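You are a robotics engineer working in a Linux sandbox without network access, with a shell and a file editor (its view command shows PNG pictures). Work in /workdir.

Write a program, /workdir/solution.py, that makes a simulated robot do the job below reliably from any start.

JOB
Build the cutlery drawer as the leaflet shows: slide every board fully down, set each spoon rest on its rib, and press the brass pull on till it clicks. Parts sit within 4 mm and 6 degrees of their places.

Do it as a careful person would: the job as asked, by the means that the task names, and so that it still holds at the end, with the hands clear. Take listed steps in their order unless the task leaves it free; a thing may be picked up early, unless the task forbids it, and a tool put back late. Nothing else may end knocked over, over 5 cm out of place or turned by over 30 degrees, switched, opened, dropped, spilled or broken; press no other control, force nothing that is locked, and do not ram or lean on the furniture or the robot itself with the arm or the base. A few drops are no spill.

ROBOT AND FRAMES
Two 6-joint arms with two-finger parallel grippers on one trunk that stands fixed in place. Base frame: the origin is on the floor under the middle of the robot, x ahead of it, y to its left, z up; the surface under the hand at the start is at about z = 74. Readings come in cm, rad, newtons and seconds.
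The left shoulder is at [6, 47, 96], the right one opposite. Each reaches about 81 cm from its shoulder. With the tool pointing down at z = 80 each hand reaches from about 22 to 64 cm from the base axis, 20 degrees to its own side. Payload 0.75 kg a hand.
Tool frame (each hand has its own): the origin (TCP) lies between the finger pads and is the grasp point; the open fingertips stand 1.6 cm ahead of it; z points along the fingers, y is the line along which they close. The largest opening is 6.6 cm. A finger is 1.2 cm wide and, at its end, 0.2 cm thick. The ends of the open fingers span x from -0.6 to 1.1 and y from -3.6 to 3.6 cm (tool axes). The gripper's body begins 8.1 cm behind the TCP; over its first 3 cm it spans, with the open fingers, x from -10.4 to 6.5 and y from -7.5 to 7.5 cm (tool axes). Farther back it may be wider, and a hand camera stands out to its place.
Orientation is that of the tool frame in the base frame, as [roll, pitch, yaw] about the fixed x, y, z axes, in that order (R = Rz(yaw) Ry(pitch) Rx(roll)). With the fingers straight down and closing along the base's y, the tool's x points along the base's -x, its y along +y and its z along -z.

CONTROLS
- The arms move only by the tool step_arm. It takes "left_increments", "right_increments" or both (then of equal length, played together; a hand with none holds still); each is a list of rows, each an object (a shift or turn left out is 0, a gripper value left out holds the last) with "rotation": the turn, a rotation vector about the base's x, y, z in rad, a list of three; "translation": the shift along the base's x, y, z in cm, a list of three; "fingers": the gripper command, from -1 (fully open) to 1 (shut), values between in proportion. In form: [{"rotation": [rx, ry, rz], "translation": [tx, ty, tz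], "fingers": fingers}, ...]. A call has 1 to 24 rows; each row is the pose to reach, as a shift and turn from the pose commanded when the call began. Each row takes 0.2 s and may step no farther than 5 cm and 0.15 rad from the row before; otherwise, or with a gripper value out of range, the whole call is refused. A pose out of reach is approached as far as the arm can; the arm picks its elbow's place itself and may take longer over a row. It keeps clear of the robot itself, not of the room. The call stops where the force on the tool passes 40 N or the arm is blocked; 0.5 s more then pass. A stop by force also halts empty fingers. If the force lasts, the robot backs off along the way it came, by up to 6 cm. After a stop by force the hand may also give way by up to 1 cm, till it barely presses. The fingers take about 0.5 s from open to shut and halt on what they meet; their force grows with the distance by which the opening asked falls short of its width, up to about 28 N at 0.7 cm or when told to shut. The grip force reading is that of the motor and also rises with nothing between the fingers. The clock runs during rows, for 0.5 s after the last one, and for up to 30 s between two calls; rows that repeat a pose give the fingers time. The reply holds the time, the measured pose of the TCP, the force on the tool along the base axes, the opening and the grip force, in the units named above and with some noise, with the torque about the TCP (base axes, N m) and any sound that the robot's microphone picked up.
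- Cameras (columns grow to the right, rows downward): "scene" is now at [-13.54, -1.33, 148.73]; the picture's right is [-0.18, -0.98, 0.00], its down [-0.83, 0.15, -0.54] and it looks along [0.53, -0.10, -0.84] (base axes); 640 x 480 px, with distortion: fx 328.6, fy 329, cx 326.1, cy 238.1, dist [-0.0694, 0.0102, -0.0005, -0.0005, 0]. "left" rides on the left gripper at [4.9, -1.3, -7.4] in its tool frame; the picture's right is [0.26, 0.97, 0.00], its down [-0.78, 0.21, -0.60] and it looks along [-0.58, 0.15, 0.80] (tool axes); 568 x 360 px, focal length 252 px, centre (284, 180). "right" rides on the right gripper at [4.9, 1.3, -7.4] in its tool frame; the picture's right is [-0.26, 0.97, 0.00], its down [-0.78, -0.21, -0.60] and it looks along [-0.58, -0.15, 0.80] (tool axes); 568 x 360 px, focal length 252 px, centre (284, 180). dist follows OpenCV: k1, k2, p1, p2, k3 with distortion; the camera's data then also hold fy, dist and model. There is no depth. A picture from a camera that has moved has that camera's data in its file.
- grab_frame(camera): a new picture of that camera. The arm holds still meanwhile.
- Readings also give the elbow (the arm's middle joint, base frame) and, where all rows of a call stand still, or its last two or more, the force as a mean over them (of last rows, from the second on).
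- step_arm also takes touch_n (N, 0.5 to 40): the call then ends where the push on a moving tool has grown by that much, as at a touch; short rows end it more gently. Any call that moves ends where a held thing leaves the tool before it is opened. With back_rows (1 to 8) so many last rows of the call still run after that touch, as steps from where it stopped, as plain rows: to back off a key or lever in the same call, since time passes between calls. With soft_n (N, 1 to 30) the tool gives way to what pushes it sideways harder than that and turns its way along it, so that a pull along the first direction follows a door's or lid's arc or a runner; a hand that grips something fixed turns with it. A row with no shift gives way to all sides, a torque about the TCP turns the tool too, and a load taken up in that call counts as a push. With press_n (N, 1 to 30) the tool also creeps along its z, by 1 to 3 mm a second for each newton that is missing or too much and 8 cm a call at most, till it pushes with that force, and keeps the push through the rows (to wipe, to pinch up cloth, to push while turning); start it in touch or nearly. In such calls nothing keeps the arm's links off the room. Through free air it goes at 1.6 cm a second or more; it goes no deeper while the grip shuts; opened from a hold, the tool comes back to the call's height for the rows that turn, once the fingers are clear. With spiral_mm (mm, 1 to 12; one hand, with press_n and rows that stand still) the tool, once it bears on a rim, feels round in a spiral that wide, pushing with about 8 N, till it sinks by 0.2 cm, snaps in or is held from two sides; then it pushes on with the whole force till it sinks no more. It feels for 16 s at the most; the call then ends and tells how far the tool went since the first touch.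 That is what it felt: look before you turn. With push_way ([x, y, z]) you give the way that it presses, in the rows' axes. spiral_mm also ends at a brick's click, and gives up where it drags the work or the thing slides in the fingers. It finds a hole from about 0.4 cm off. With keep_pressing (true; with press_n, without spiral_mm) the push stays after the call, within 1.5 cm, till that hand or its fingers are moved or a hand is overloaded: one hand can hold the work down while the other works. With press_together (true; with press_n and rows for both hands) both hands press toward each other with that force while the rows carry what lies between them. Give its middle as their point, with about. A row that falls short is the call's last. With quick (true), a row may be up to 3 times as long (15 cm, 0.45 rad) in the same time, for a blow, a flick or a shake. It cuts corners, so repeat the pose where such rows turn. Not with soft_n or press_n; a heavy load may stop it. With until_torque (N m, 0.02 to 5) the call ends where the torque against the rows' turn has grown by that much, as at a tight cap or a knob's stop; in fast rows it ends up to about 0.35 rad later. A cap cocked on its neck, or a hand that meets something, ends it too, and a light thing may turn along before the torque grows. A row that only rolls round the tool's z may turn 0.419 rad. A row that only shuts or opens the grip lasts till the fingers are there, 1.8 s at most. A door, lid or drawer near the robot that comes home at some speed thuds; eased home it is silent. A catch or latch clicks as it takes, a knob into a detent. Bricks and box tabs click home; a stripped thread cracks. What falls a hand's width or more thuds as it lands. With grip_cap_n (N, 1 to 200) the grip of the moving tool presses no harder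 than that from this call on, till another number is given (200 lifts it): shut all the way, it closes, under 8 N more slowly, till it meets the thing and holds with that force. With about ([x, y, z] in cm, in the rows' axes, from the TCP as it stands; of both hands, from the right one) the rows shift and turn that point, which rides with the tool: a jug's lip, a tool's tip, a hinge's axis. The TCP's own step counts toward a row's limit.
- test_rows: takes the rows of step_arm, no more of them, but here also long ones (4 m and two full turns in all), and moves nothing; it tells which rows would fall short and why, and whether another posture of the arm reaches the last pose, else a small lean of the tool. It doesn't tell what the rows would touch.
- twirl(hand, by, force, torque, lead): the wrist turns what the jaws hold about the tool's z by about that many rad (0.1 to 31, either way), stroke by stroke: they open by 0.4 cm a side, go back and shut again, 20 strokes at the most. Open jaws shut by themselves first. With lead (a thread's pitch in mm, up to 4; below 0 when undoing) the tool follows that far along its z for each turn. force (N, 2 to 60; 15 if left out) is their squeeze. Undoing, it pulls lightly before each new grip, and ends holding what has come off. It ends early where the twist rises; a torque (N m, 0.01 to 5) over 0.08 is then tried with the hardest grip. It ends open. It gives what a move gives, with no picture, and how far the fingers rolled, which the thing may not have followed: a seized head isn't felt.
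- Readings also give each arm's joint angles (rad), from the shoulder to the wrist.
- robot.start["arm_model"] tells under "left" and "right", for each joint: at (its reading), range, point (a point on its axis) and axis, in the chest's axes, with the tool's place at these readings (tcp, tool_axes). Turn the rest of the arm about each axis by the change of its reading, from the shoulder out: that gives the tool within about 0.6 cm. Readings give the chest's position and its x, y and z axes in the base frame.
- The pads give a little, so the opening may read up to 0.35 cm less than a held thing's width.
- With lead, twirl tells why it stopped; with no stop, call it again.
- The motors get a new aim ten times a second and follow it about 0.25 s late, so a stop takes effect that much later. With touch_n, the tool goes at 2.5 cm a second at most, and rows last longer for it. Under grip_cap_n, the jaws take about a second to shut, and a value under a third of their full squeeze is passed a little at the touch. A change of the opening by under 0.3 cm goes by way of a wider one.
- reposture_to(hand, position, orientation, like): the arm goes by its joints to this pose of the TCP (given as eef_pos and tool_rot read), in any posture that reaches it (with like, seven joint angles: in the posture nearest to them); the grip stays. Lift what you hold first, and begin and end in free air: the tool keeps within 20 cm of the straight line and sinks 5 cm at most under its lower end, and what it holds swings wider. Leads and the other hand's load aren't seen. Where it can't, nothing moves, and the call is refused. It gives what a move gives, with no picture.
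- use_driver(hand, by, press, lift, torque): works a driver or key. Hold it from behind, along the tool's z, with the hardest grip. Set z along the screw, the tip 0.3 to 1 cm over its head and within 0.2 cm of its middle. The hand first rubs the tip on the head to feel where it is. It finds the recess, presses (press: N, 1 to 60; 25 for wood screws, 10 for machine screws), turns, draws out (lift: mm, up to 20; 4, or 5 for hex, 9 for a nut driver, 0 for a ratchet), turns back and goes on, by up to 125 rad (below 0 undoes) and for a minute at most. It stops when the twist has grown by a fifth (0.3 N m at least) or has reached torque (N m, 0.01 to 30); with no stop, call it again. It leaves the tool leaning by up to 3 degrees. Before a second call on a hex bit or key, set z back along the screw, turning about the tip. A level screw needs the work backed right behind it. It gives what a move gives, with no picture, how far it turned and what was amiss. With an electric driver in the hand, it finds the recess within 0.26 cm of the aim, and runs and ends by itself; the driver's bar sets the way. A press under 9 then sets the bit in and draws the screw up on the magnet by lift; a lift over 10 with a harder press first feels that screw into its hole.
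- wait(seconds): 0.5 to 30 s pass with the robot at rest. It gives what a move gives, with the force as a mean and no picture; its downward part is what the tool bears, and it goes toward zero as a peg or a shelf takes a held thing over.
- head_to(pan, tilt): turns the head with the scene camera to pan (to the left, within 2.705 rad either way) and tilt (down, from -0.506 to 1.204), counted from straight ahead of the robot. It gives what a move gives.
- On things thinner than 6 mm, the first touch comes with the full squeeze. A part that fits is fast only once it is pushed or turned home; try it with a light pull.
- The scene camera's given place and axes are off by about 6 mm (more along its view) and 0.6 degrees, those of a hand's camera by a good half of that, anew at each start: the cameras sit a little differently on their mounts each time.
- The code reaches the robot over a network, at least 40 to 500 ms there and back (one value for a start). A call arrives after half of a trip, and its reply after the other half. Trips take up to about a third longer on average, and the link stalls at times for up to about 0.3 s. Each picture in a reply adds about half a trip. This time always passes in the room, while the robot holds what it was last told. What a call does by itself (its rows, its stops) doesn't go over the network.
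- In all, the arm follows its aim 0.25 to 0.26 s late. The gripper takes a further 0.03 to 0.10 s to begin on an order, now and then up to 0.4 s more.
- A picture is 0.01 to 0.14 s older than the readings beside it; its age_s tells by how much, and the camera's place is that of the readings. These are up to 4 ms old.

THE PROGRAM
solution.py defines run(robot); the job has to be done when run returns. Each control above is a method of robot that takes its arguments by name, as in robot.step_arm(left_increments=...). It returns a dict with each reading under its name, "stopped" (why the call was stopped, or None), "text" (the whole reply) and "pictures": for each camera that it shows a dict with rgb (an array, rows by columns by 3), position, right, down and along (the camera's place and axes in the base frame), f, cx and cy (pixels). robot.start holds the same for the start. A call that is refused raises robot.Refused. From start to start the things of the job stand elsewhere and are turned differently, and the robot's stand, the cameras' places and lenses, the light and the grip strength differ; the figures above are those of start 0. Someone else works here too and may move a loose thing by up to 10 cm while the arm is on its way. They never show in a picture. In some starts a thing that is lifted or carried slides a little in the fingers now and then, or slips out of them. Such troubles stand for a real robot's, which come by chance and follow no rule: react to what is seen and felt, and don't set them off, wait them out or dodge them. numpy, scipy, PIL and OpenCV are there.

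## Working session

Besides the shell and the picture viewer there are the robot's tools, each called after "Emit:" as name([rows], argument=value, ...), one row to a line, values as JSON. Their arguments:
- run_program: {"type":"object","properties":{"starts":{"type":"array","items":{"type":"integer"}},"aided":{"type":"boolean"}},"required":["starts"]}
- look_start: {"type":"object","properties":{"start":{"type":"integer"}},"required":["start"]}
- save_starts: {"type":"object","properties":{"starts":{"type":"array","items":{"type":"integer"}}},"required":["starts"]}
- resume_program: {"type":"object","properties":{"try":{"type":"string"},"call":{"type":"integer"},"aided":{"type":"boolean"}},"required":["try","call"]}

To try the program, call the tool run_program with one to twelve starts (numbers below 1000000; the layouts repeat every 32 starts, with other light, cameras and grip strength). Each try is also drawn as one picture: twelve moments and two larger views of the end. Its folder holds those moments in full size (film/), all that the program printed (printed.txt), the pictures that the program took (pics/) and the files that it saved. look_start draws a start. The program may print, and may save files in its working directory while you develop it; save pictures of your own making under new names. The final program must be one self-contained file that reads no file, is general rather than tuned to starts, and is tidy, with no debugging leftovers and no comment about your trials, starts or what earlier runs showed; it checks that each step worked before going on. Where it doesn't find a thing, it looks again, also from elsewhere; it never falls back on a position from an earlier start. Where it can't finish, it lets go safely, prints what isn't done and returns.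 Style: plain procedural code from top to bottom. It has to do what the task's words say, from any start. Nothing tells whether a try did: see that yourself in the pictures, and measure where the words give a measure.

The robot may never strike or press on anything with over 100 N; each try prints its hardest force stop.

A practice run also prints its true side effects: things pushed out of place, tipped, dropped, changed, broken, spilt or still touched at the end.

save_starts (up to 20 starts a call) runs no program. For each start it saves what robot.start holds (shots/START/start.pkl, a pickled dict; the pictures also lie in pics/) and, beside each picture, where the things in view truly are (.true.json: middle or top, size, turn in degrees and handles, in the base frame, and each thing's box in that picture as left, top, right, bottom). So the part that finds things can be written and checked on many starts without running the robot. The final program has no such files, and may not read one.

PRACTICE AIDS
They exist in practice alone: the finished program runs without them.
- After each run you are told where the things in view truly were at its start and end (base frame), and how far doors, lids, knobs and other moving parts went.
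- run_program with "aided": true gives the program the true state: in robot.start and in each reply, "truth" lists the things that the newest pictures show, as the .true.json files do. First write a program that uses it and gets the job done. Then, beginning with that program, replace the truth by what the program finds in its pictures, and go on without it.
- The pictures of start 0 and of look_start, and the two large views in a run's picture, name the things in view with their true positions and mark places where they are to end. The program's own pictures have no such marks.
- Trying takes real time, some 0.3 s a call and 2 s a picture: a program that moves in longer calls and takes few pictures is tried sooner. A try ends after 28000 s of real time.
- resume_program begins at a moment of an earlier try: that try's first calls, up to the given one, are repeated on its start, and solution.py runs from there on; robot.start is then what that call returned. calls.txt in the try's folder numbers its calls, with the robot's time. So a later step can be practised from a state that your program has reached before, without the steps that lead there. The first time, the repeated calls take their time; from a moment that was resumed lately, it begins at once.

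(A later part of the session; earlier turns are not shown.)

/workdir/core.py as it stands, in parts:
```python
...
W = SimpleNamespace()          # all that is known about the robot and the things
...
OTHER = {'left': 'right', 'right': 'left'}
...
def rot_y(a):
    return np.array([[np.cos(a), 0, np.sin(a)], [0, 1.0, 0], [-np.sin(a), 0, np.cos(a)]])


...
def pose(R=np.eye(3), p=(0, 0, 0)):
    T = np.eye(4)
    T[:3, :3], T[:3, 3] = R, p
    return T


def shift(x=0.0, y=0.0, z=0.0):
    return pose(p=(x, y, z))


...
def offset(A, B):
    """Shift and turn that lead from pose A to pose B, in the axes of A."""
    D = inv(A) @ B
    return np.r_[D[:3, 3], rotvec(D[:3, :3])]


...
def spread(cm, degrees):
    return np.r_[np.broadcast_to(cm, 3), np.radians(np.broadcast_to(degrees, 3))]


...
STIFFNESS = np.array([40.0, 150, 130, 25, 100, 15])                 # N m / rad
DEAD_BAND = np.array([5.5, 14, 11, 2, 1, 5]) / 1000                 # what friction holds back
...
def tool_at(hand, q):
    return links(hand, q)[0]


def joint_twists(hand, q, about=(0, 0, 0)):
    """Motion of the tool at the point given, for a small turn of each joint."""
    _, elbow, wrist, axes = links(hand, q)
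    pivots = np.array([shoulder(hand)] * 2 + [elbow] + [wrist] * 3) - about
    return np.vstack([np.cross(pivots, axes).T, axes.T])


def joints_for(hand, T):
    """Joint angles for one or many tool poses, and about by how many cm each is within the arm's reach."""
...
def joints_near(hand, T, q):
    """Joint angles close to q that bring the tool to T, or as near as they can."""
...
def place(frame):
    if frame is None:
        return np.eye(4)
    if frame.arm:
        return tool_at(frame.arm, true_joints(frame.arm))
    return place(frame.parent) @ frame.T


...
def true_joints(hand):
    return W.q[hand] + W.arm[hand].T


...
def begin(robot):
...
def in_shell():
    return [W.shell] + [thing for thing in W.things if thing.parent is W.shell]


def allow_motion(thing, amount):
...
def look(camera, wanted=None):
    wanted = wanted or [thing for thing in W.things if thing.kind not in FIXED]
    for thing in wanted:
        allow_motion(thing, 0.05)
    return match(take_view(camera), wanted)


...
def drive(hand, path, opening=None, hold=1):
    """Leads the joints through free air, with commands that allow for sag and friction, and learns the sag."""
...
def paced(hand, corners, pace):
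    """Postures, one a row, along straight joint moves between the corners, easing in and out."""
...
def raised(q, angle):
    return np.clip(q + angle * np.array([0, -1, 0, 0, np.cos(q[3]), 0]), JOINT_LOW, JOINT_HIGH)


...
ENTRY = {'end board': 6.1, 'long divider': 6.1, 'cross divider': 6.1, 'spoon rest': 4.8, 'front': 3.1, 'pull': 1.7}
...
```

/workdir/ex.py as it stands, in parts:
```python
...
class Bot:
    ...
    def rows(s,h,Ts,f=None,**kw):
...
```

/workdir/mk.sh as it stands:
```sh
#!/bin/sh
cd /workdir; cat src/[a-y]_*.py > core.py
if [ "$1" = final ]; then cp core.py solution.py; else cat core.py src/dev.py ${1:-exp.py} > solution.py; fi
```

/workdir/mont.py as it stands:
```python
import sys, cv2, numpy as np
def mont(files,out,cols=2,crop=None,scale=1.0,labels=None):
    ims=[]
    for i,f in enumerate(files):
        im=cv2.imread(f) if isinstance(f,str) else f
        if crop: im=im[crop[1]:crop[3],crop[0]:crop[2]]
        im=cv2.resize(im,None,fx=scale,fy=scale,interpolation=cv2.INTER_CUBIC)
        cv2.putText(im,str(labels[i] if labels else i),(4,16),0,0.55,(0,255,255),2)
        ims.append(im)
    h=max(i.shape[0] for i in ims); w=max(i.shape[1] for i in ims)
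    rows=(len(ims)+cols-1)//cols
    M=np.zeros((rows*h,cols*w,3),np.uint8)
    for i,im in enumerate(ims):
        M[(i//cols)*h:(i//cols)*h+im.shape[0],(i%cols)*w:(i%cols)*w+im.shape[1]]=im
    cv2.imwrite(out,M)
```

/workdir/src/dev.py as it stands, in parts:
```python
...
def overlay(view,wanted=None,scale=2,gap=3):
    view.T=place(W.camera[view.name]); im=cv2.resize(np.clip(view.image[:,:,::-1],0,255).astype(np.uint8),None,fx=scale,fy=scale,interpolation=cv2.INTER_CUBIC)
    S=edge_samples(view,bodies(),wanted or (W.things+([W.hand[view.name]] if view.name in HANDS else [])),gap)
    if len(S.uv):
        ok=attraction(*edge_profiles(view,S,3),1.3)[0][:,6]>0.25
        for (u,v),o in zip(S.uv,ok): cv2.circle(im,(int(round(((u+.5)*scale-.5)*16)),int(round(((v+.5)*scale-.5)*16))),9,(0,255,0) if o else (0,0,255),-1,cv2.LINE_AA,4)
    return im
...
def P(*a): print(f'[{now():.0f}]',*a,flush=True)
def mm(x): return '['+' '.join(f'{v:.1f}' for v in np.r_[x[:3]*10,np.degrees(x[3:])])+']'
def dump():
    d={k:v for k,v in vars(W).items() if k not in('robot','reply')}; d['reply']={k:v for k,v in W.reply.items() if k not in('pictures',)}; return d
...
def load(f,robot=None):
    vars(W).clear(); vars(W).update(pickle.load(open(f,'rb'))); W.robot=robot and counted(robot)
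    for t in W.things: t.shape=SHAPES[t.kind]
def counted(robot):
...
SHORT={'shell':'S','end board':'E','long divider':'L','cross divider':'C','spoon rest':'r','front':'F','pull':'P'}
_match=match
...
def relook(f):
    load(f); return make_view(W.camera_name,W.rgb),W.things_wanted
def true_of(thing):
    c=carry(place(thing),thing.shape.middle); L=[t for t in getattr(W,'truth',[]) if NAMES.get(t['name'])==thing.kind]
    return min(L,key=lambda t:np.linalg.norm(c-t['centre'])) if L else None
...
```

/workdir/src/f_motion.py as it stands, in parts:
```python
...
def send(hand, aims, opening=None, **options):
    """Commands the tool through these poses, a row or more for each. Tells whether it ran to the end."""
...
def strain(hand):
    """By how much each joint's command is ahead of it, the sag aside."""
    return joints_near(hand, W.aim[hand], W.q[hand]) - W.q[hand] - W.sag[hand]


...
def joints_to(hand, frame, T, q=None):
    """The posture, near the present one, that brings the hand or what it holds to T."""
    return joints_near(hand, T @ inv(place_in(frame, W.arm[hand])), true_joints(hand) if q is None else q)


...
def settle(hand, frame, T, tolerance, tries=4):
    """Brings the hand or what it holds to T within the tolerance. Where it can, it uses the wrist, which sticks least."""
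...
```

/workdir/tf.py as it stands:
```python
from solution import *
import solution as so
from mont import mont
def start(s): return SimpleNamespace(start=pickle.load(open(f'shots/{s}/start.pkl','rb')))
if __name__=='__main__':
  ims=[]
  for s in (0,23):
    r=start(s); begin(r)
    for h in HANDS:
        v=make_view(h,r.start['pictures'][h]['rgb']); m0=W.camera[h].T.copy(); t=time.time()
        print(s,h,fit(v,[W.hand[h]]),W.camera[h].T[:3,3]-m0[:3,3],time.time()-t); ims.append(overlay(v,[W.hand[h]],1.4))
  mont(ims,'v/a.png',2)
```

Emit:
run_program(starts=[0,20], aided=true)

```text
start 0: the program ran to its end; ended at 85 s after 57 calls; force stops 0; side effects: cutlery end0 is still touched; picture: runs/016_start0/film.png
truly, at the start (base frame, cm): drawer shell middle [37.2, -4.5, 77.5], turned 90.0 degrees; grooved end board middle [39.5, 36.5, 77.6], turned -90.0 degrees; grooved end board middle [39.5, 32.5, 77.6], turned -90.0 degrees; long divider middle [39.5, 28.5, 77.0], turned 0.0 degrees; long divider middle [39.5, 24.7, 77.0], turned 0.0 degrees; long divider middle [39.5, 20.9, 77.0], turned 0.0 degrees; cross divider middle [42.5, -30.0, 77.0], turned -90.0 degrees; cross divider middle [42.5, -33.8, 77.0], turned -90.0 degrees; spoon rest middle [51.9, -57.3, 75.3], turned -171.0 degrees; spoon rest middle [67.3, -43.2, 75.3], turned 27.0 degrees; spoon rest middle [62.1, -29.1, 75.3], turned 55.0 degrees; spoon rest middle [27.3, -26.3, 75.3], turned 30.0 degrees; drawer front middle [42.5, -38.5, 78.8], turned -90.0 degrees; edge pull middle [31.3, -48.7, 74.8], turned -25.0 degrees
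truly, at the end (base frame, cm): drawer shell middle [37.2, -4.5, 77.5], turned 90.0 degrees; grooved end board middle [37.3, 10.6, 84.5], turned -89.0 degrees; grooved end board middle [39.5, 32.5, 77.6], turned -90.0 degrees; long divider middle [39.5, 28.5, 77.0], turned 0.0 degrees; long divider middle [39.5, 24.7, 77.0], turned 0.0 degrees; long divider middle [39.5, 20.9, 77.0], turned 0.0 degrees; cross divider middle [42.5, -30.0, 77.0], turned -90.0 degrees; cross divider middle [42.5, -33.8, 77.0], turned -90.0 degrees; spoon rest middle [51.9, -57.3, 75.3], turned -171.0 degrees; spoon rest middle [67.3, -43.2, 75.3], turned 27.0 degrees; spoon rest middle [62.1, -29.1, 75.3], turned 55.0 degrees; drawer front middle [42.5, -38.5, 78.8], turned -90.0 degrees; drawer leaflet middle [72.4, 0.9, 87.3], turned -79.0 degrees
u 0.5
[6] better_shell_path -> ndarray cpu 6.8
[6] path 20 [37.19 -4.56] 89.74641849055703 [37.19  2.44] -0.253581509442965
[20]   look#5 left S99 E64 E72 L65 L72 L72 s3.3
[25]   look#9 left S48 L74 s1.4
[25] grasp left shell  -> False cpu 0.8
[25] slide_shell  -> None cpu 1.0
[25] shell [37.16 -4.51] 89.83210397228403 err [-0.17 -0.07 -0.04] yaw -0.2 tilt 0
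[25] best_way -> SimpleNamespace cpu 0.6
[25] way left 1 [ 0.   0.  -1.  -1.7  0.   5.2]
[32]   look#12 left E78 E95 L92 L96 L92 s1.9
[36]   look#16 left E78 E97 L94 L49 s1.0
[42] grasp left end board  -> True cpu 0.6
[44]   look#22 left E61 E96 L84 L98 L54 s0.8
[44] pick  -> True cpu 1.1
[44] err [ 1.42  1.13 -0.84] yaw -0.5 tilt 1 [2.3 -0.3 -0.1 -0.4 -0.1 -0.2] {'left': 0.81, 'right': 6.6}
[48] True
[48]   look#24 left E55 S84 s0.1
[57] watch right end board -> True cpu 0.8
[57] CHECKPOINT hover call 27
[57]   look#28 right E91 S80 s3.1
[57] [-1.0 6.1 4.7 0.9 0.5 -0.2] sd [3.8 1.8 2.0 1.8 1.0 0.9]
[57]   look#29 left E52 S84 s0.2
[57] [-0.9 6.1 4.7 0.9 0.5 -0.2] sd [5.7 3.1 2.4 1.6 1.6 1.5]
[57] err [ 1.02  1.67 -0.04] yaw -0.2 tilt 1 | err [-0.02 -0.41 -0.07] yaw -0.1 tilt 0
[62] settle False [-1.0 0.8 1.8 -0.4 0.5 0.1]
[62]   look#34 right E88 S81 s0.8
[62] [-0.8 0.9 1.5 -0.3 0.5 0.1] sd [3.7 1.7 2.0 1.5 1.0 0.8]
[62]   look#35 left E50 S80 s0.6
[62] [-0.7 0.9 1.5 -0.3 0.5 0.1] sd [5.6 3.0 2.5 1.4 1.5 1.5]
[62] err [ 1.08  2.11 -0.24] yaw 0.1 tilt 1 | err [-0.11 -0.43 -0.07] yaw -0.1 tilt 0
[68] settle False [-0.9 -1.4 5.5 0.1 -0.1 -0.0]
[68]   look#40 right E88 S80 s0.9
[68] [-1.0 -1.3 5.5 0.2 -0.1 -0.1] sd [3.5 1.6 2.0 1.5 1.0 0.8]
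[68]   look#41 left E52 S80 s0.6
[68] [-0.9 -1.3 5.5 0.2 -0.1 -0.1] sd [5.4 3.0 2.4 1.4 1.5 1.5]
[68] err [ 0.66  1.62 -0.23] yaw -0.2 tilt 0 | err [-0.17 -0.49 -0.07] yaw -0.1 tilt 0
[74] settle False [0.3 -1.3 4.6 0.0 -0.4 -0.3]
[74]   look#46 right E86 S81 s1.3
[74] [0.6 -1.2 4.7 0.1 -0.3 -0.3] sd [3.5 1.6 1.9 1.4 1.0 0.8]
[74]   look#47 left E51 S84 s0.4
[74] [0.6 -1.2 4.7 0.1 -0.4 -0.3] sd [5.4 3.0 2.4 1.3 1.4 1.5]
[74] err [ 0.94  1.8  -0.09] yaw -0.4 tilt 0 | err [-0.09 -0.45 -0.07] yaw -0.0 tilt 0
[79] settle False [1.7 -0.4 4.1 -0.2 -0.0 0.2]
[79]   look#52 right E89 S80 s1.1
[79] [1.3 -0.1 4.2 -0.2 0.0 0.2] sd [3.5 1.6 2.0 1.4 1.0 0.8]
[79]   look#53 left E49 S80 s0.6
[79] [1.4 -0.1 4.2 -0.2 -0.0 0.2] sd [5.4 3.0 2.5 1.3 1.5 1.5]
[79] err [0.97 1.92 0.4 ] yaw -0.9 tilt 0 | err [-0.2  -0.53 -0.07] yaw -0.1 tilt 0
[84] settle False [1.2 -0.6 4.9 -0.0 -0.3 0.2]

start 20: the program ran to its end; ended at 82 s after 53 calls; force stops 0; side effects: cutlery end0 is still touched; picture: runs/016_start20/film.png
truly, at the start (base frame, cm): drawer shell middle [41.4, -2.5, 77.5], turned -1.0 degrees; grooved end board middle [39.5, 36.5, 77.6], turned -90.0 degrees; grooved end board middle [39.5, 32.5, 77.6], turned -90.0 degrees; long divider middle [39.5, 28.5, 77.0], turned 0.0 degrees; long divider middle [39.5, 24.7, 77.0], turned 0.0 degrees; long divider middle [39.5, 20.9, 77.0], turned 0.0 degrees; cross divider middle [42.5, -30.0, 77.0], turned -90.0 degrees; cross divider middle [42.5, -33.8, 77.0], turned -90.0 degrees; spoon rest middle [36.8, -61.6, 75.3], turned -46.0 degrees; spoon rest middle [44.2, -51.1, 75.3], turned 154.0 degrees; spoon rest middle [64.0, -24.8, 75.3], turned -165.0 degrees; spoon rest middle [60.9, -46.5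, 75.3], turned -142.0 degrees; drawer front middle [42.5, -38.5, 78.8], turned -90.0 degrees; edge pull middle [37.3, -54.4, 74.8], turned -118.0 degrees
truly, at the end (base frame, cm): drawer shell middle [41.4, -2.5, 77.5], turned -1.0 degrees; grooved end board middle [25.5, -1.8, 83.8], turned -1.0 degrees; grooved end board middle [39.5, 32.5, 77.6], turned -90.0 degrees; long divider middle [39.5, 28.5, 77.0], turned 0.0 degrees; long divider middle [39.5, 24.7, 77.0], turned 0.0 degrees; long divider middle [39.5, 20.9, 77.0], turned 0.0 degrees; cross divider middle [42.5, -30.0, 77.0], turned -90.0 degrees; cross divider middle [42.5, -33.8, 77.0], turned -90.0 degrees; spoon rest middle [44.2, -51.1, 75.3], turned 154.0 degrees; spoon rest middle [64.0, -24.8, 75.3], turned -165.0 degrees; spoon rest middle [60.9, -46.5, 75.3], turned -142.0 degrees; drawer front middle [42.5, -38.5, 78.8], turned -90.0 degrees
espace cpu 0.6
[7] better_shell_path -> ndarray cpu 6.2
[7] path 8 [41.32 -2.54] -0.8085426352579587 [37.32  4.46] -0.8085426352579587
[20]   look#6 right S48 C92 C93 r86 F97 s2.3
[23]   look#9 right S47 C94 r85 s0.9
[23] grasp right shell  -> False cpu 1.2
[23] slide_shell  -> None cpu 1.3
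[23] shell [41.32 -2.54] -0.7429011075866798 err [-0.74 -0.52 -0.1 ] yaw 0.3 tilt 0
[23] best_way -> SimpleNamespace cpu 0.6
[23] way left 0 [ 0.   0.  -1.   1.7  0.   5.2]
[27]   look#11 left E81 E90 L94 L91 s3.8
[29]   look#13 left E78 E92 L94 s1.7
[33] grasp left end board  -> True cpu 0.4
[35]   look#18 left E56 E96 L84 L82 s1.5
[35] pick  -> True cpu 0.9
[35] err [-2.02  1.73  1.44] yaw -0.2 tilt 1 [-1.3 -0.6 3.1 1.0 1.1 -0.0] {'left': 0.83, 'right': 3.81}
[43] True
[43]   look#21 left E44 S68 s1.7
[53] watch right end board -> True cpu 0.7
[53] CHECKPOINT hover call 24
[53]   look#25 right E59 S73 s1.8
[53] [4.7 1.7 11.3 0.3 -0.0 0.7] sd [8.0 3.1 6.6 2.2 2.6 1.5]
[53]   look#26 left E52 S72 s1.0
[53] [1.5 1.7 14.9 0.4 -1.7 0.6] sd [11.0 2.9 9.6 1.9 8.6 1.9]
[53] err [-0.32 -6.13  3.85] yaw -0.4 tilt 0 | err [-0.34 -0.17 -0.31] yaw 0.0 tilt 0
[60] settle False [0.5 -0.7 3.3 -0.1 0.3 0.1]
[60]   look#31 right E64 S71 s2.4
[60] [3.7 -0.2 1.8 -0.8 -0.5 0.2] sd [7.0 2.8 5.4 2.3 2.5 1.4]
[60]   look#32 left E45 S69 s0.7
[60] [3.7 -0.3 1.8 -0.8 -0.5 0.2] sd [8.0 3.2 5.5 2.3 3.2 1.8]
[60] err [-0.96 -3.3   2.74] yaw 0.2 tilt 1 | err [-0.44 -0.33 -0.32] yaw 0.0 tilt 0
[65] settle False [1.5 1.1 1.1 0.2 -0.1 -0.4]
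[65]   look#37 right E61 S71 s1.0
[65] [1.3 1.5 0.7 0.2 -0.6 -0.3] sd [7.5 2.6 5.2 1.9 2.7 1.4]
[65]   look#38 left E55 S75 s1.3
[65] [1.9 1.0 2.9 0.6 -1.5 -0.4] sd [9.8 4.4 10.5 2.4 4.5 5.2]
[65] err [-0.57 -4.25  4.81] yaw -0.2 tilt 2 | err [-0.36 -0.21 -0.32] yaw 0.3 tilt 0
[71] settle False [-0.7 -1.2 4.9 -0.3 0.2 0.1]
[71]   look#43 right E61 S69 s0.9
[71] [-0.2 -0.9 2.7 -0.7 0.5 0.4] sd [12.5 3.3 6.5 2.4 4.3 2.1]
[71]   look#44 left E42 S65 s0.6
[71] [-0.1 -0.9 2.7 -0.8 0.5 0.4] sd [12.5 3.4 6.4 2.3 4.7 2.4]
[71] err [-1.26 -2.51  2.61] yaw 0.4 tilt 0 | err [-0.3  -0.21 -0.32] yaw 0.0 tilt 0
[77] settle False [0.1 0.3 5.0 0.4 -0.3 -0.2]
[77]   look#49 right E63 S70 s1.1
[77] [-0.6 0.8 5.0 0.5 -0.2 -0.3] sd [9.8 2.9 5.5 1.9 3.4 1.7]
[77]   look#50 left E54 S62 s1.4
[77] [-0.9 0.6 7.5 0.7 -1.0 -0.5] sd [10.5 4.8 10.6 2.5 4.6 6.1]
[77] err [-0.99 -4.33  4.39] yaw -0.3 tilt 1 | err [-0.2   0.18 -0.33] yaw 0.2 tilt 0
[82] settle True [0.3 -0.1 3.5 -0.1 0.3 -0.0]
```

```bash
cd /workdir; sed -i "s|^def P(\*a): .*|def P(*a): print(f'[{now():.0f}]',*a,file=open('log.txt','a') if getattr(W,'robot',None) and hasattr(W,'calls') else sys.stdout)|" src/dev.py; ./mk.sh
cat > lk.py <<'E'
from tf import *
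# usage: lk.py run:call[:raw] ... ; shows fits
ims=[];lab=[]; sc=float(os.environ.get('S',1.3))
for a in sys.argv[1:]:
    p=a.split(':'); import glob; v,w=relook(glob.glob(f'runs/{p[0]}*/look{int(p[1]):04d}.pkl')[0]) if '_' in p[0] else relook(glob.glob(f'runs/{p[0]}_*/look{int(p[1]):04d}.pkl')[0])
    if 'pre' not in p: so._match(v,w)
    im=overlay(v,w,sc,5) if 'raw' not in p else cv2.resize(v.image[:,:,::-1].clip(0,255).astype(np.uint8),None,fx=sc,fy=sc,interpolation=cv2.INTER_CUBIC)
    ims.append(im); lab.append(a+' '+' '.join(f'{SHORT[t.kind]}{t.share*100:.0f}' for t in w if t.share is not None))
mont(ims,'v/a.png',int(os.environ.get('C',2)),labels=lab)
E
rm -f v/a.png; python lk.py 016_start0:52 016_start0:53 016_start20:49 016_start20:50 016_start0:9 016_start20:9
```

```text
(no output)
```

View /workdir/v/a.png

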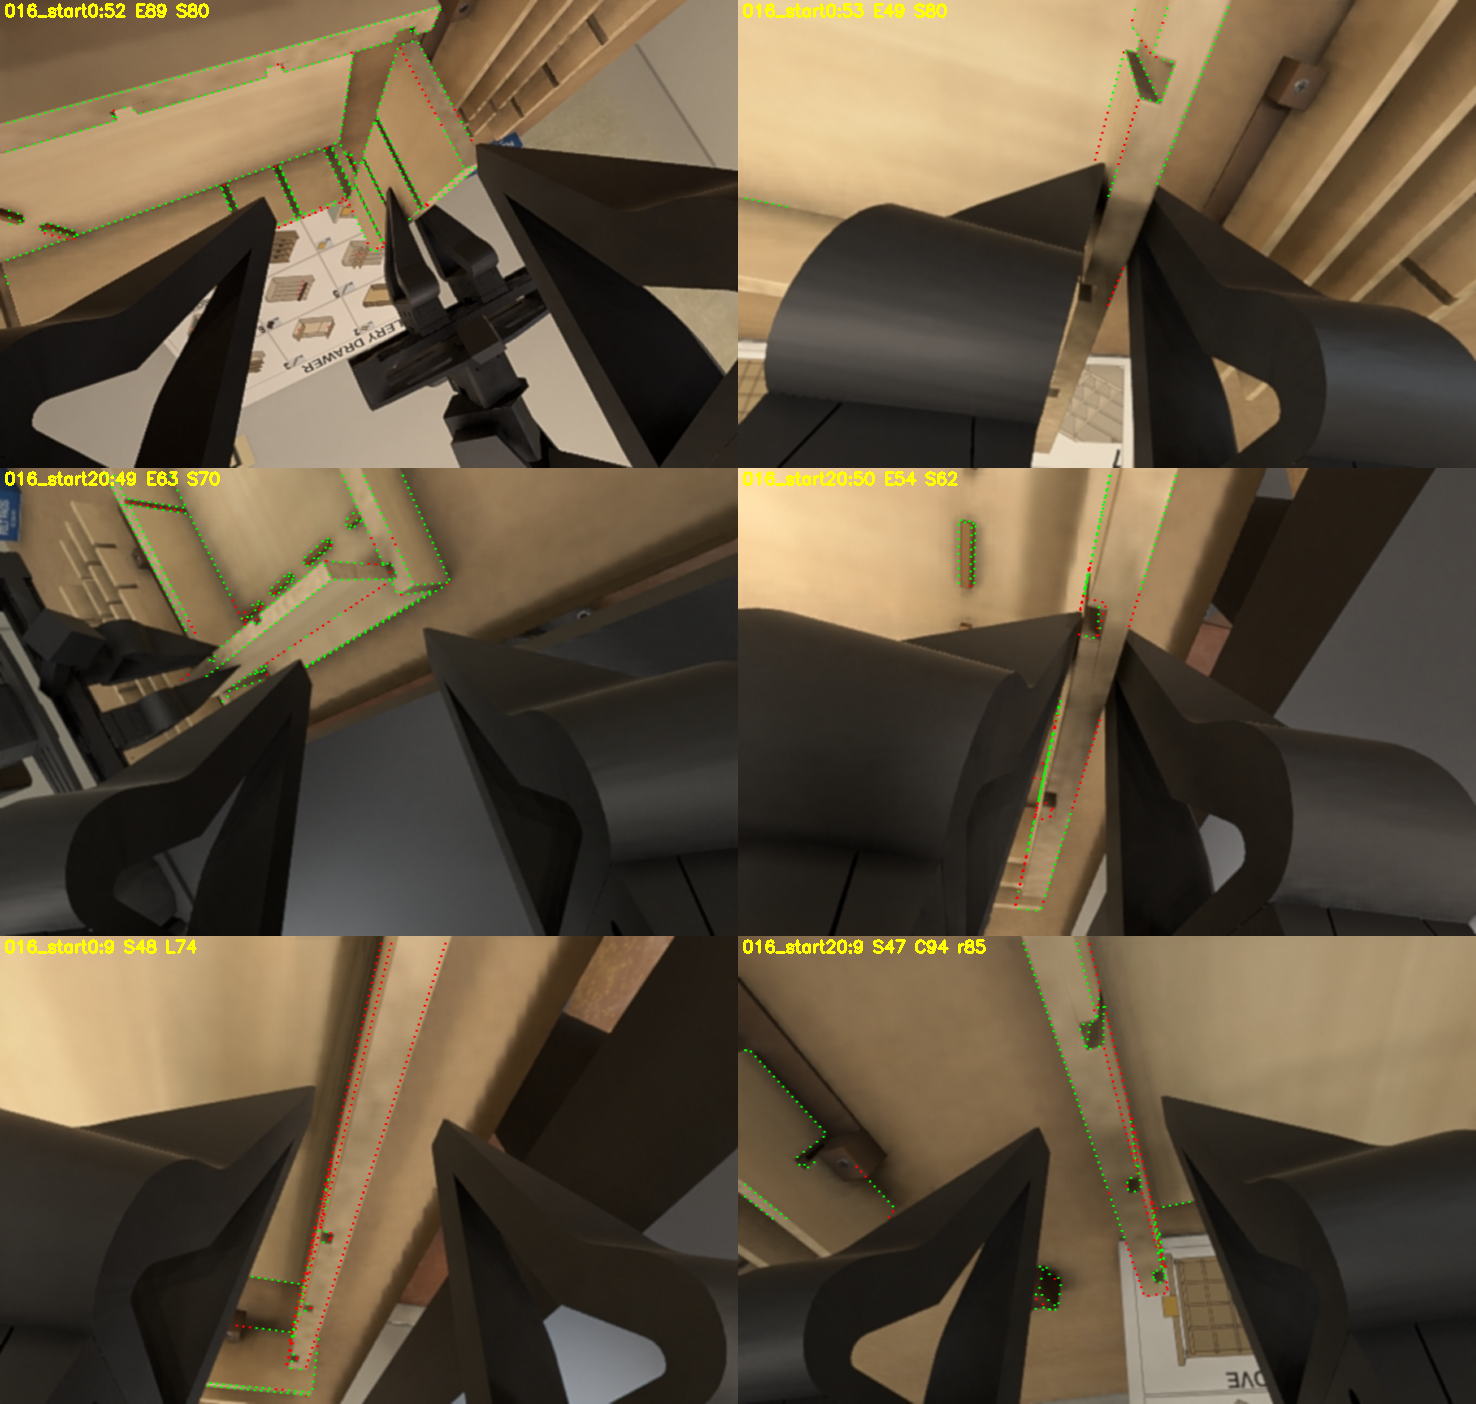

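```bash
cd /workdir; sed -n 1,4p runs/016_start0/calls.txt | cut -c1-150; sed -n 26,30p runs/016_start0/calls.txt | cut -c1-150
cat >> src/f_motion.py <<'E'


def bearing(hand, frame, T, force, torque=(0, 0, 0)):
    """The command under which the frame, were it at T, would push with this force (N) and torque (N m), in T's axes."""
    q = joints_to(hand, frame, T)
    wrench = np.r_[T[:3, :3] @ force / 100, T[:3, :3] @ torque]
    return tool_at(hand, q - W.arm[hand].T + W.sag[hand] + wrench @ joint_twists(hand, q, T[:3, 3]) / STIFFNESS)
E
cat > exp.py <<'E'
def run(robot):
    load('/workdir/runs/016_start0/ck_hover.pkl',robot); way=W.way; hand,part=way.hand,way.part
    hover=lambda z: place(W.shell)@shift(z=ENTRY[part.kind]+z)@way.goal
    near=[part]+in_shell()
    def rep(tag,lk=False):
        a=mm(offset(hover(0),place(part)))
        if lk: allow_motion(part,.3); allow_motion(W.shell,.2); look(OTHER[hand],near); look(hand,near)
        P(tag,a,'F',hover(0)[:3,:3].T@W.reply[hand+'_force'],'strain',strain(hand)*1000,*(('->',mm(offset(hover(0),place(part))),true_of(part)['centre'],true_of(part)['tilt'],true_of(W.shell)['centre']) if lk else ()))
    rep('start',True)
    T=hover(.3)@shift(y=-.4)
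    settle(hand,part,T,spread((.08,.1,.15),(1.2,.8,.2))); rep('hover',True)
    T=hover(0)@shift(y=-.4)
    for f in (2,4,6,8): send(hand,[bearing(hand,part,T,np.array([0,0,-f]))]*3); rep(f'down {f}')
    rep('',True)
    for f in (.5,1,1.5,2,2.5,3,3.5,4,5): send(hand,[bearing(hand,part,T,np.array([0,f,-8]))]*3); rep(f'side {f}',f in(2,3,4,5))
    send(hand,[bearing(hand,part,hover(-.3),np.array([0,0,-8]))]*4); rep('relax',True)
E
./mk.sh
```

```text
1 4.2 s step_arm
2 6.4 s step_arm
3 6.5 s grab_frame
4 20.2 s step_arm
26 56.0 s step_arm
27 56.8 s step_arm
28 56.9 s grab_frame
29 57.2 s grab_frame
30 58.8 s step_arm
```

Emit:
resume_program(try="016_start0", call=27, aided=true)

```text
start 0: the program ran to its end; ended at 85 s after 34 calls; force stops 0; side effects: cutlery end0 is still touched; picture: runs/017_start0/film.png
truly, at the start (base frame, cm): drawer shell middle [37.2, -4.5, 77.5], turned 90.0 degrees; grooved end board middle [39.5, 36.5, 77.6], turned -90.0 degrees; grooved end board middle [39.5, 32.5, 77.6], turned -90.0 degrees; long divider middle [39.5, 28.5, 77.0], turned 0.0 degrees; long divider middle [39.5, 24.7, 77.0], turned 0.0 degrees; long divider middle [39.5, 20.9, 77.0], turned 0.0 degrees; cross divider middle [42.5, -30.0, 77.0], turned -90.0 degrees; cross divider middle [42.5, -33.8, 77.0], turned -90.0 degrees; spoon rest middle [51.9, -57.3, 75.3], turned -171.0 degrees; spoon rest middle [67.3, -43.2, 75.3], turned 27.0 degrees; spoon rest middle [62.1, -29.1, 75.3], turned 55.0 degrees; spoon rest middle [27.3, -26.3, 75.3], turned 30.0 degrees; drawer front middle [42.5, -38.5, 78.8], turned -90.0 degrees; edge pull middle [31.3, -48.7, 74.8], turned -25.0 degrees
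truly, at the end (base frame, cm): drawer shell middle [37.2, -4.5, 77.5], turned 90.0 degrees; grooved end board middle [36.2, 11.8, 82.7], turned -87.0 degrees; grooved end board middle [39.5, 32.5, 77.6], turned -90.0 degrees; long divider middle [39.5, 28.5, 77.0], turned 0.0 degrees; long divider middle [39.5, 24.7, 77.0], turned 0.0 degrees; long divider middle [39.5, 20.9, 77.0], turned 0.0 degrees; cross divider middle [42.5, -30.0, 77.0], turned -90.0 degrees; cross divider middle [42.5, -33.8, 77.0], turned -90.0 degrees; spoon rest middle [51.9, -57.3, 75.3], turned -171.0 degrees; spoon rest middle [67.3, -43.2, 75.3], turned 27.0 degrees; spoon rest middle [62.1, -29.1, 75.3], turned 55.0 degrees; drawer front middle [42.5, -38.5, 78.8], turned -90.0 degrees; drawer leaflet middle [72.4, 0.9, 87.3], turned -79.0 degrees
```

```bash
cd /workdir; grep -v look# $(ls -d runs/* | tail -1)/log.txt
```

```text
[57] start [-1.1 4.9 5.1 0.7 0.4 -0.0] F [-2.4   1.9   0.18] strain [-4.7  12.84  9.26  2.35 -1.73 -4.24] -> [-1.6 5.5 4.6 0.9 0.7 -0.1] [37.0, 11.1, 84.5] 1 [37.2, -4.5, 77.5]
[62] hover [-1.7 -2.2 3.7 -0.2 -0.1 -0.0] F [  8.58 -10.83  -3.25] strain [-5.5  -2.48 -6.45  1.26 -1.   -4.69] -> [-1.0 -1.3 3.4 -0.2 -0.3 -0.1] [37.0, 10.5, 84.4] 0 [37.2, -4.5, 77.5]
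[64] down 2 [-1.8 -0.3 3.2 -0.0 -0.0 -0.2] F [-0.   1.6  1.4] strain [  1.94  23.97 -14.11   1.57   1.48   4.7 ]
[66] down 4 [-3.9 2.7 -1.8 0.8 0.5 0.2] F [-3.49  4.61  0.98] strain [  1.98  21.06 -11.94   3.31  -3.7   -2.33]
[67] down 6 [-3.8 2.3 -2.4 0.7 0.5 0.2] F [0.37 1.39 4.8 ] strain [ 2.43 26.51 -8.18  2.94 -0.42 -1.3 ]
[68] down 8 [-4.5 2.9 -4.5 0.8 0.8 0.2] F [ 0.95 -1.51  5.21] strain [ 3.05 29.1  -4.78  2.47 -0.3  -1.  ]
[68]  [-4.5 2.9 -4.5 0.8 0.8 0.2] F [ 0.96 -1.51  5.21] strain [ 3.05 29.1  -4.78  2.47 -0.3  -1.  ] -> [-6.2 2.6 -4.8 1.0 2.3 0.5] [36.7, 10.8, 83.5] 3 [37.2, -4.5, 77.5]
[70] side 0.5 [-4.5 4.9 -10.0 1.1 1.5 0.8] F [ 6.27 -5.21  2.34] strain [ 6.4  15.43  1.35 -7.   -2.13  2.82]
[71] side 1 [-4.5 5.4 -10.5 1.2 1.5 1.0] F [ 1.49 -3.    0.71] strain [ 2.02 15.25  1.8  -7.48 -0.62 -0.81]
[72] side 1.5 [-4.6 5.5 -10.6 1.2 1.5 1.0] F [ 3.38 -5.91  1.72] strain [ -1.86  15.88   2.19 -10.1    0.92  -0.21]
[74] side 2 [-4.6 6.8 -10.8 1.5 1.5 1.2] F [ 0.49 -2.1   1.1 ] strain [-5.6  15.79  3.1  -9.39 -1.17 -4.97] -> [-8.8 7.1 -12.2 1.3 6.6 2.6] [36.7, 11.3, 82.8] 7 [37.2, -4.5, 77.5]
[75] side 2.5 [-3.4 8.8 -16.4 1.7 1.9 2.1] F [  8.6  -11.4   -0.45] strain [ -3.25   3.47   6.82 -10.81   3.88 -11.35]
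[77] side 3 [-3.4 9.1 -16.7 1.7 1.8 2.0] F [  8.52 -12.46  -1.55] strain [ -6.82   4.4    6.34 -12.24   7.09  -8.26] -> [-13.1 9.7 -18.3 2.2 11.7 2.3] [36.7, 11.8, 81.9] 13 [37.2, -4.5, 77.5]
[79] side 3.5 [-6.2 13.7 -17.7 2.5 2.3 1.5] F [ 4.43 -8.43  1.42] strain [-6.82  5.12  7.65 -7.83 -5.28  2.76]
[80] side 4 [-5.7 17.3 -17.7 3.1 2.1 1.2] F [ 2.11 -3.3  -0.39] strain [-9.74  7.99  3.53  0.75 -6.72  5.47] -> [-13.9 16.8 -20.4 3.1 13.7 0.8] [36.7, 12.2, 81.8] 14 [37.2, -4.5, 77.5]
[82] side 5 [-5.0 16.8 -18.5 2.9 2.3 1.9] F [ 1.19 -8.5   2.69] strain [-19.14  10.73   4.47  -0.47  -2.77  10.5 ] -> [-9.2 18.0 -30.4 3.1 11.0 -0.1] [36.7, 12.3, 81.8] 13 [37.2, -4.5, 77.5]
[85] relax [-6.3 12.0 -20.0 1.5 1.9 1.3] F [ 5.03 -8.79 -2.88] strain [ 5.05  4.46 -0.76  9.41 -3.23 -1.07] -> [-12.8 12.0 -16.2 2.0 5.3 2.4] [36.2, 11.8, 82.7] 9 [37.2, -4.5, 77.5]
```

```bash
cd /workdir; for r in 014_start20 015_start20; do echo == $r; sed -n '/^def run/,$p' runs/$r/solution.py | head -40; head -c 3800 runs/$r/printed.txt; done
```

```text
== 014_start20
def run(robot):
    b=Bot(robot); log=[]; h='right'
    T=pose(Ry(np.pi),[42,-12,90]); b.goj(h,T,1); q=ik(h,T)
    first=robot.start['right_eef_pos'][0]
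    for j,n,d in ((4,12,1.2),(2,14,3),(3,8,1.2),(0,10,2),(5,10,2)):
        for s in [1]*n+[-1]*n:
            q=q+s*d*0.001*np.eye(6)[j]; r=b.rows(h,[fk(h,q)])
            log.append((h,q,ik(h,tool(r,h),60.58),r[h+'_force'],r[h+'_moment'],joints(r,h)))
    for k in range(8):
        r=b.rows(h,[fk(h,q)]); log.append((h,q,ik(h,tool(r,h),60.58),r[h+'_force'],r[h+'_moment'],joints(r,h)))
    pickle.dump(log,open('log.pkl','wb'))
== 015_start20
def run(robot):
    b=Bot(robot); h='right'; rng=np.random.default_rng(1)
    T=pose(Ry(np.pi),[42,-12,90]); b.goj(h,T,1); q0=ik(h,T); E=np.eye(6)
    modes={'none':[0*E[0]],'roll':[E[5]*.016,-E[5]*.016,E[5]*.016,0*E[0]],'sh':[E[1]*.008,-E[1]*.008,E[1]*.008,0*E[0]],'waist':[E[0]*.006,-E[0]*.006,E[0]*.006,0*E[0]],'hold':[0*E[0]]*4}
    for m,ds in modes.items():
        G=[];P=[];P2=[]
        for k in range(18):
            q=q0+rng.uniform(-1,1,6)*[0,0,0,8,8,0]*0.001; r=b.rows(h,[fk(h,q+d) for d in ds])
            G.append(q-ik(h,tool(r,h),60.58)); P.append(tool(r,h)[:3,3]-fk(h,q)[:3,3])
        print(m,'gap sd',(np.diff(G,axis=0).std(0)*707).round(1),'pos sd mm',(np.diff(P,axis=0).std(0)*7.07).round(2))
none gap sd [0.3 0.4 0.8 3.2 4.2 1.1] pos sd mm [0.59 0.7  0.08]
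roll gap sd [0.2 0.7 1.2 2.1 2.5 1.6] pos sd mm [0.41 0.41 0.09]
sh gap sd [0.3 0.8 1.4 1.5 3.3 0.9] pos sd mm [0.41 0.43 0.23]
waist gap sd [0.3 0.5 1.  1.9 2.2 1.3] pos sd mm [0.43 0.34 0.14]
hold gap sd [0.4 0.7 1.  2.  2.6 1.1] pos sd mm [0.62 0.4  0.13]
```

```bash
cd /workdir; python - <<'E'
import pickle,numpy as np
import matplotlib; matplotlib.use('Agg'); import matplotlib.pyplot as plt
L=pickle.load(open('runs/014_start20/log.pkl','rb'))
q=np.array([l[1] for l in L]); x=np.array([l[2] for l in L]); xj=np.array([l[5] for l in L])
f,a=plt.subplots(6,1,figsize=(11,8),sharex=True)
for j in range(6): a[j].plot((q[:,j]-q[0,j])*1000,'k',lw=.6); a[j].plot((x[:,j]-q[0,j])*1000,'r.-',ms=3); a[j].grid()
plt.tight_layout(); plt.savefig('v/a.png',dpi=90)
E
```

```text
Traceback (most recent call last):
  File "<stdin>", line 2, in <module>
ModuleNotFoundError: No module named 'matplotlib'
```

View /workdir/v/a.png

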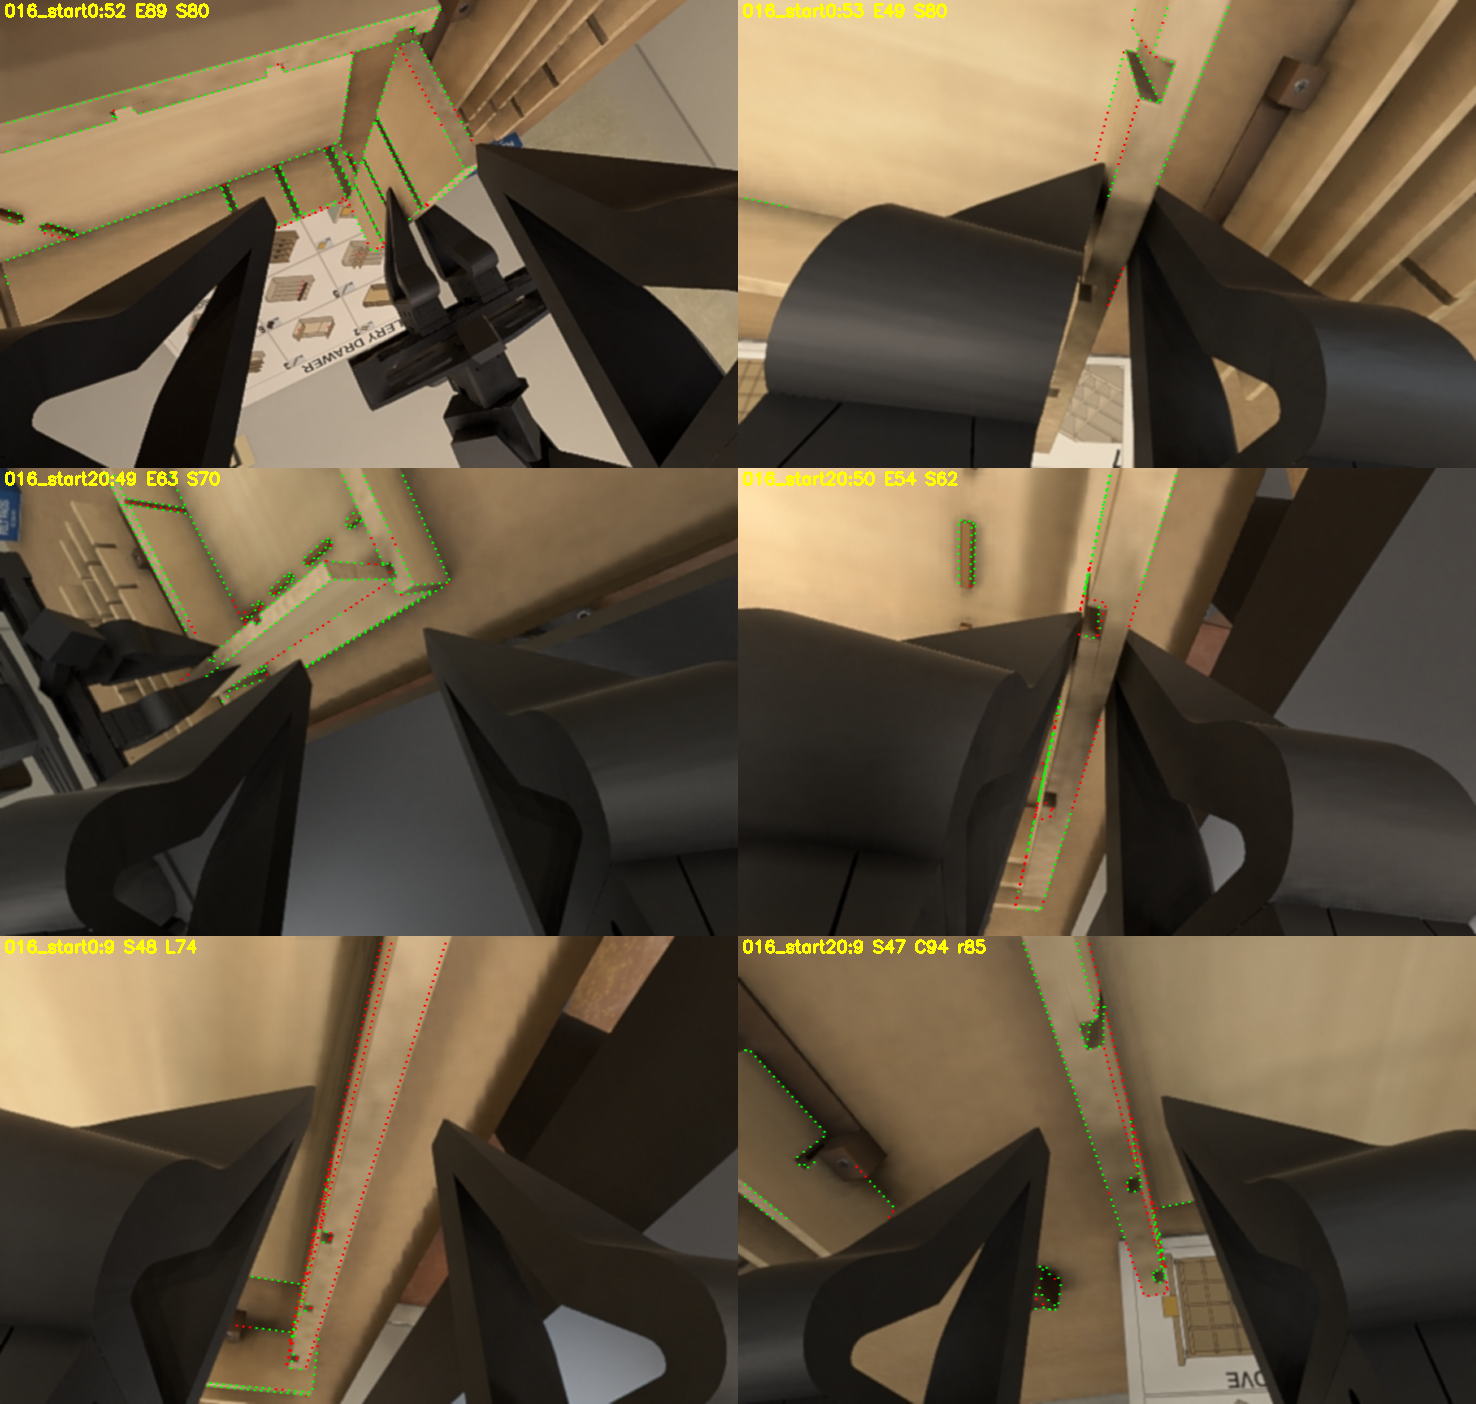

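```bash
cd /workdir; rm -f v/a.png; cat > plot.py <<'E'
import cv2,numpy as np
def plot(panels,out='v/a.png',w=1000,h=120):
    im=np.full((h*len(panels),w,3),255,np.uint8)
    for k,curves in enumerate(panels):
        lo=min(np.min(c) for c in curves); hi=max(np.max(c) for c in curves)+1e-9
        for c,col in zip(curves,[(0,0,0),(0,0,255),(255,0,0),(0,160,0)]):
            p=np.c_[40+np.arange(len(c))*(w-45)/len(c),k*h+h-6-(np.array(c)-lo)/(hi-lo)*(h-12)].round().astype(np.int32)
            cv2.polylines(im,[p],False,col,1,cv2.LINE_AA)
            if col!=(0,0,0):
                for x in p: cv2.circle(im,tuple(map(int,x)),2,col,-1)
        cv2.putText(im,f'{hi:.1f}',(0,k*h+12),0,.4,0); cv2.putText(im,f'{lo:.1f}',(0,k*h+h-4),0,.4,0); im[k*h+h-1]=180
    cv2.imwrite(out,im)
E
python - <<'E'
import pickle,numpy as np
from plot import plot
L=pickle.load(open('runs/014_start20/log.pkl','rb'))
q=np.array([l[1] for l in L]); x=np.array([l[2] for l in L])
plot([[(q[:,j]-q[0,j])*1000,(x[:,j]-q[0,j])*1000] for j in range(6)])
E
```

```text
(no output)
```

View /workdir/v/a.png

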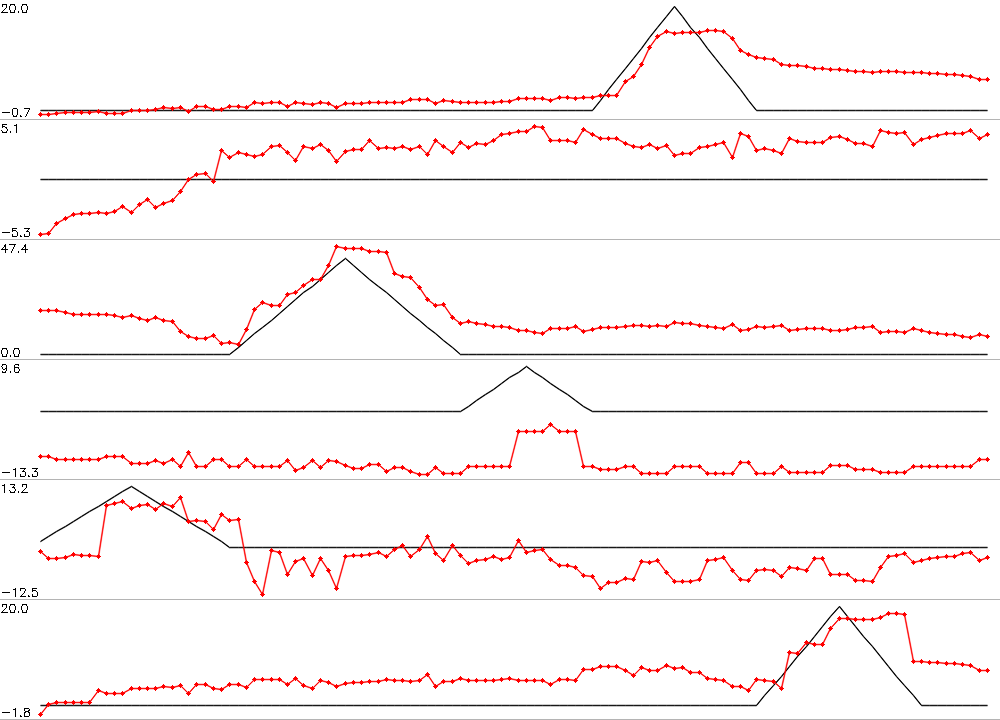

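```bash
cd /workdir; rm -f v/a.png; python - <<'E'
import pickle,numpy as np
from plot import plot
from core import *
L=pickle.load(open('runs/014_start20/log.pkl','rb'))
q=np.array([l[1] for l in L]); x=np.array([l[2] for l in L])
tau=np.array([-np.r_[np.array(l[3])/100,l[4]]@joint_twists('right',l[2],tool_at('right',l[2])[:3,3]) for l in L])
u=x+tau/STIFFNESS
plot([[(q[:,j]-q[0,j])*1000,(x[:,j]-q[0,j])*1000,(u[:,j]-q[0,j])*1000] for j in range(6)])
E
sed -n 5,8p runs/014_start20/calls.txt; python - <<'E'
import pickle
d=pickle.load(open('/workdir/runs/016_start0/ck_hover.pkl','rb')); print(d['reply']['text'][:1500])
E
```

```text
5 6.0 s step_arm
6 6.8 s step_arm
7 7.6 s step_arm
8 8.4 s step_arm
time_s: 56.8
left_eef_pos: [35.27, 11.25, 86.84]
left_tool_rot: [-3.129, -0.049, -3.105]
left_force: [-2.4, 1.9, 0.2]
left_mean force: [-2.35, 1.5, 1.05]
left_moment: [-0.06, -0.04, 0.1]
left_gripper_width: 0.81
left_gripper_force: 27.8
left_joint angles: [0.866, 0.494, 0.0, 1.517, 0.051, 1.154, 0.88]
left_elbow: [18.58, 32.27, 119.53]
right_eef_pos: [22.93, 4.67, 88.14]
right_tool_rot: [2.7, 0.759, 3.142]
right_force: [-0.7, -3.6, 3.3]
right_mean force: [-0.51, -3.5, 2.91]
right_moment: [0.01, -0.06, -0.12]
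right_gripper_width: 6.6
right_gripper_force: 0.1
right_joint angles: [1.466, 0.497, 0.0, 1.728, -1.201, 0.663, 2.192]
right_elbow: [7.96, -27.49, 119.28]
right joints allow a turn about the tool's z of: [0.873, -5.236]
chest position: [0.01, 0.01, 95.99]
chest axes: [[1.0, 0.0, 0.0], [0.0, 1.0, 0.0], [0.0, 0.0, 1.0]]
head pan, tilt: [-0.185, 1.002]
```

View /workdir/v/a.png

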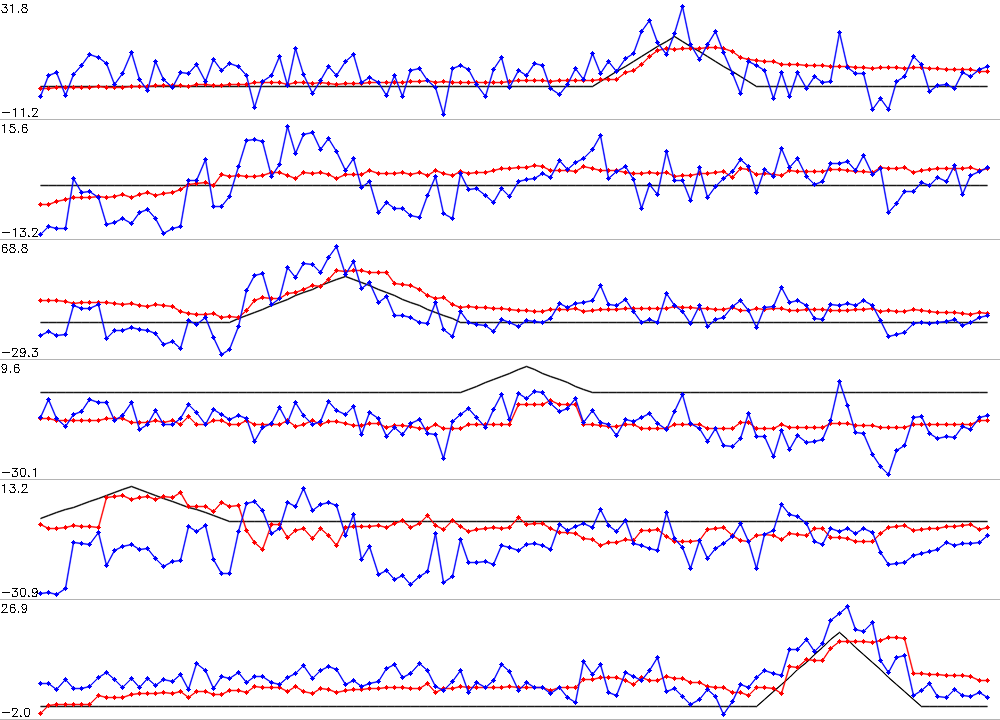

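```bash
cd /workdir; cat > exp.py <<'E'
def run(robot):
    begin(robot); W.calls=0; W.robot=counted(robot); h='right'; E=np.eye(6); out={}
    q0=joints_for(h,pose(rot_y(np.pi),[40,-12,92]))[0]
    drive(h,paced(h,[true_joints(h),q0],1))
    for name,strainq,kick,holds in (('A',0,None,0),('B',0,None,3),('C',.012,None,0),('D',.012,None,3),('E',0,E[5]*.05,2),('F',0,E[4]*-.03,2)):
        drive(h,[raised(q0,.03)]*2); drive(h,[q0]*3)
        base=joints_near(h,W.aim[h],W.q[h])-E[1]*(DEAD_BAND[1]-strainq)-E[2]*strain(h)[2]; rows=[]
        for k in list(range(12))+list(range(12,-1,-1)):
            q=base+E[4]*.0015*k
            send(h,([tool_at(h,q+kick)] if kick is not None else [])+[tool_at(h,q)]*(1+holds)); rows.append((q,W.q[h]))
        out[name]=np.array(rows)
    pickle.dump(out,open('out.pkl','wb'))
E
./mk.sh
```

```text
(no output)
```

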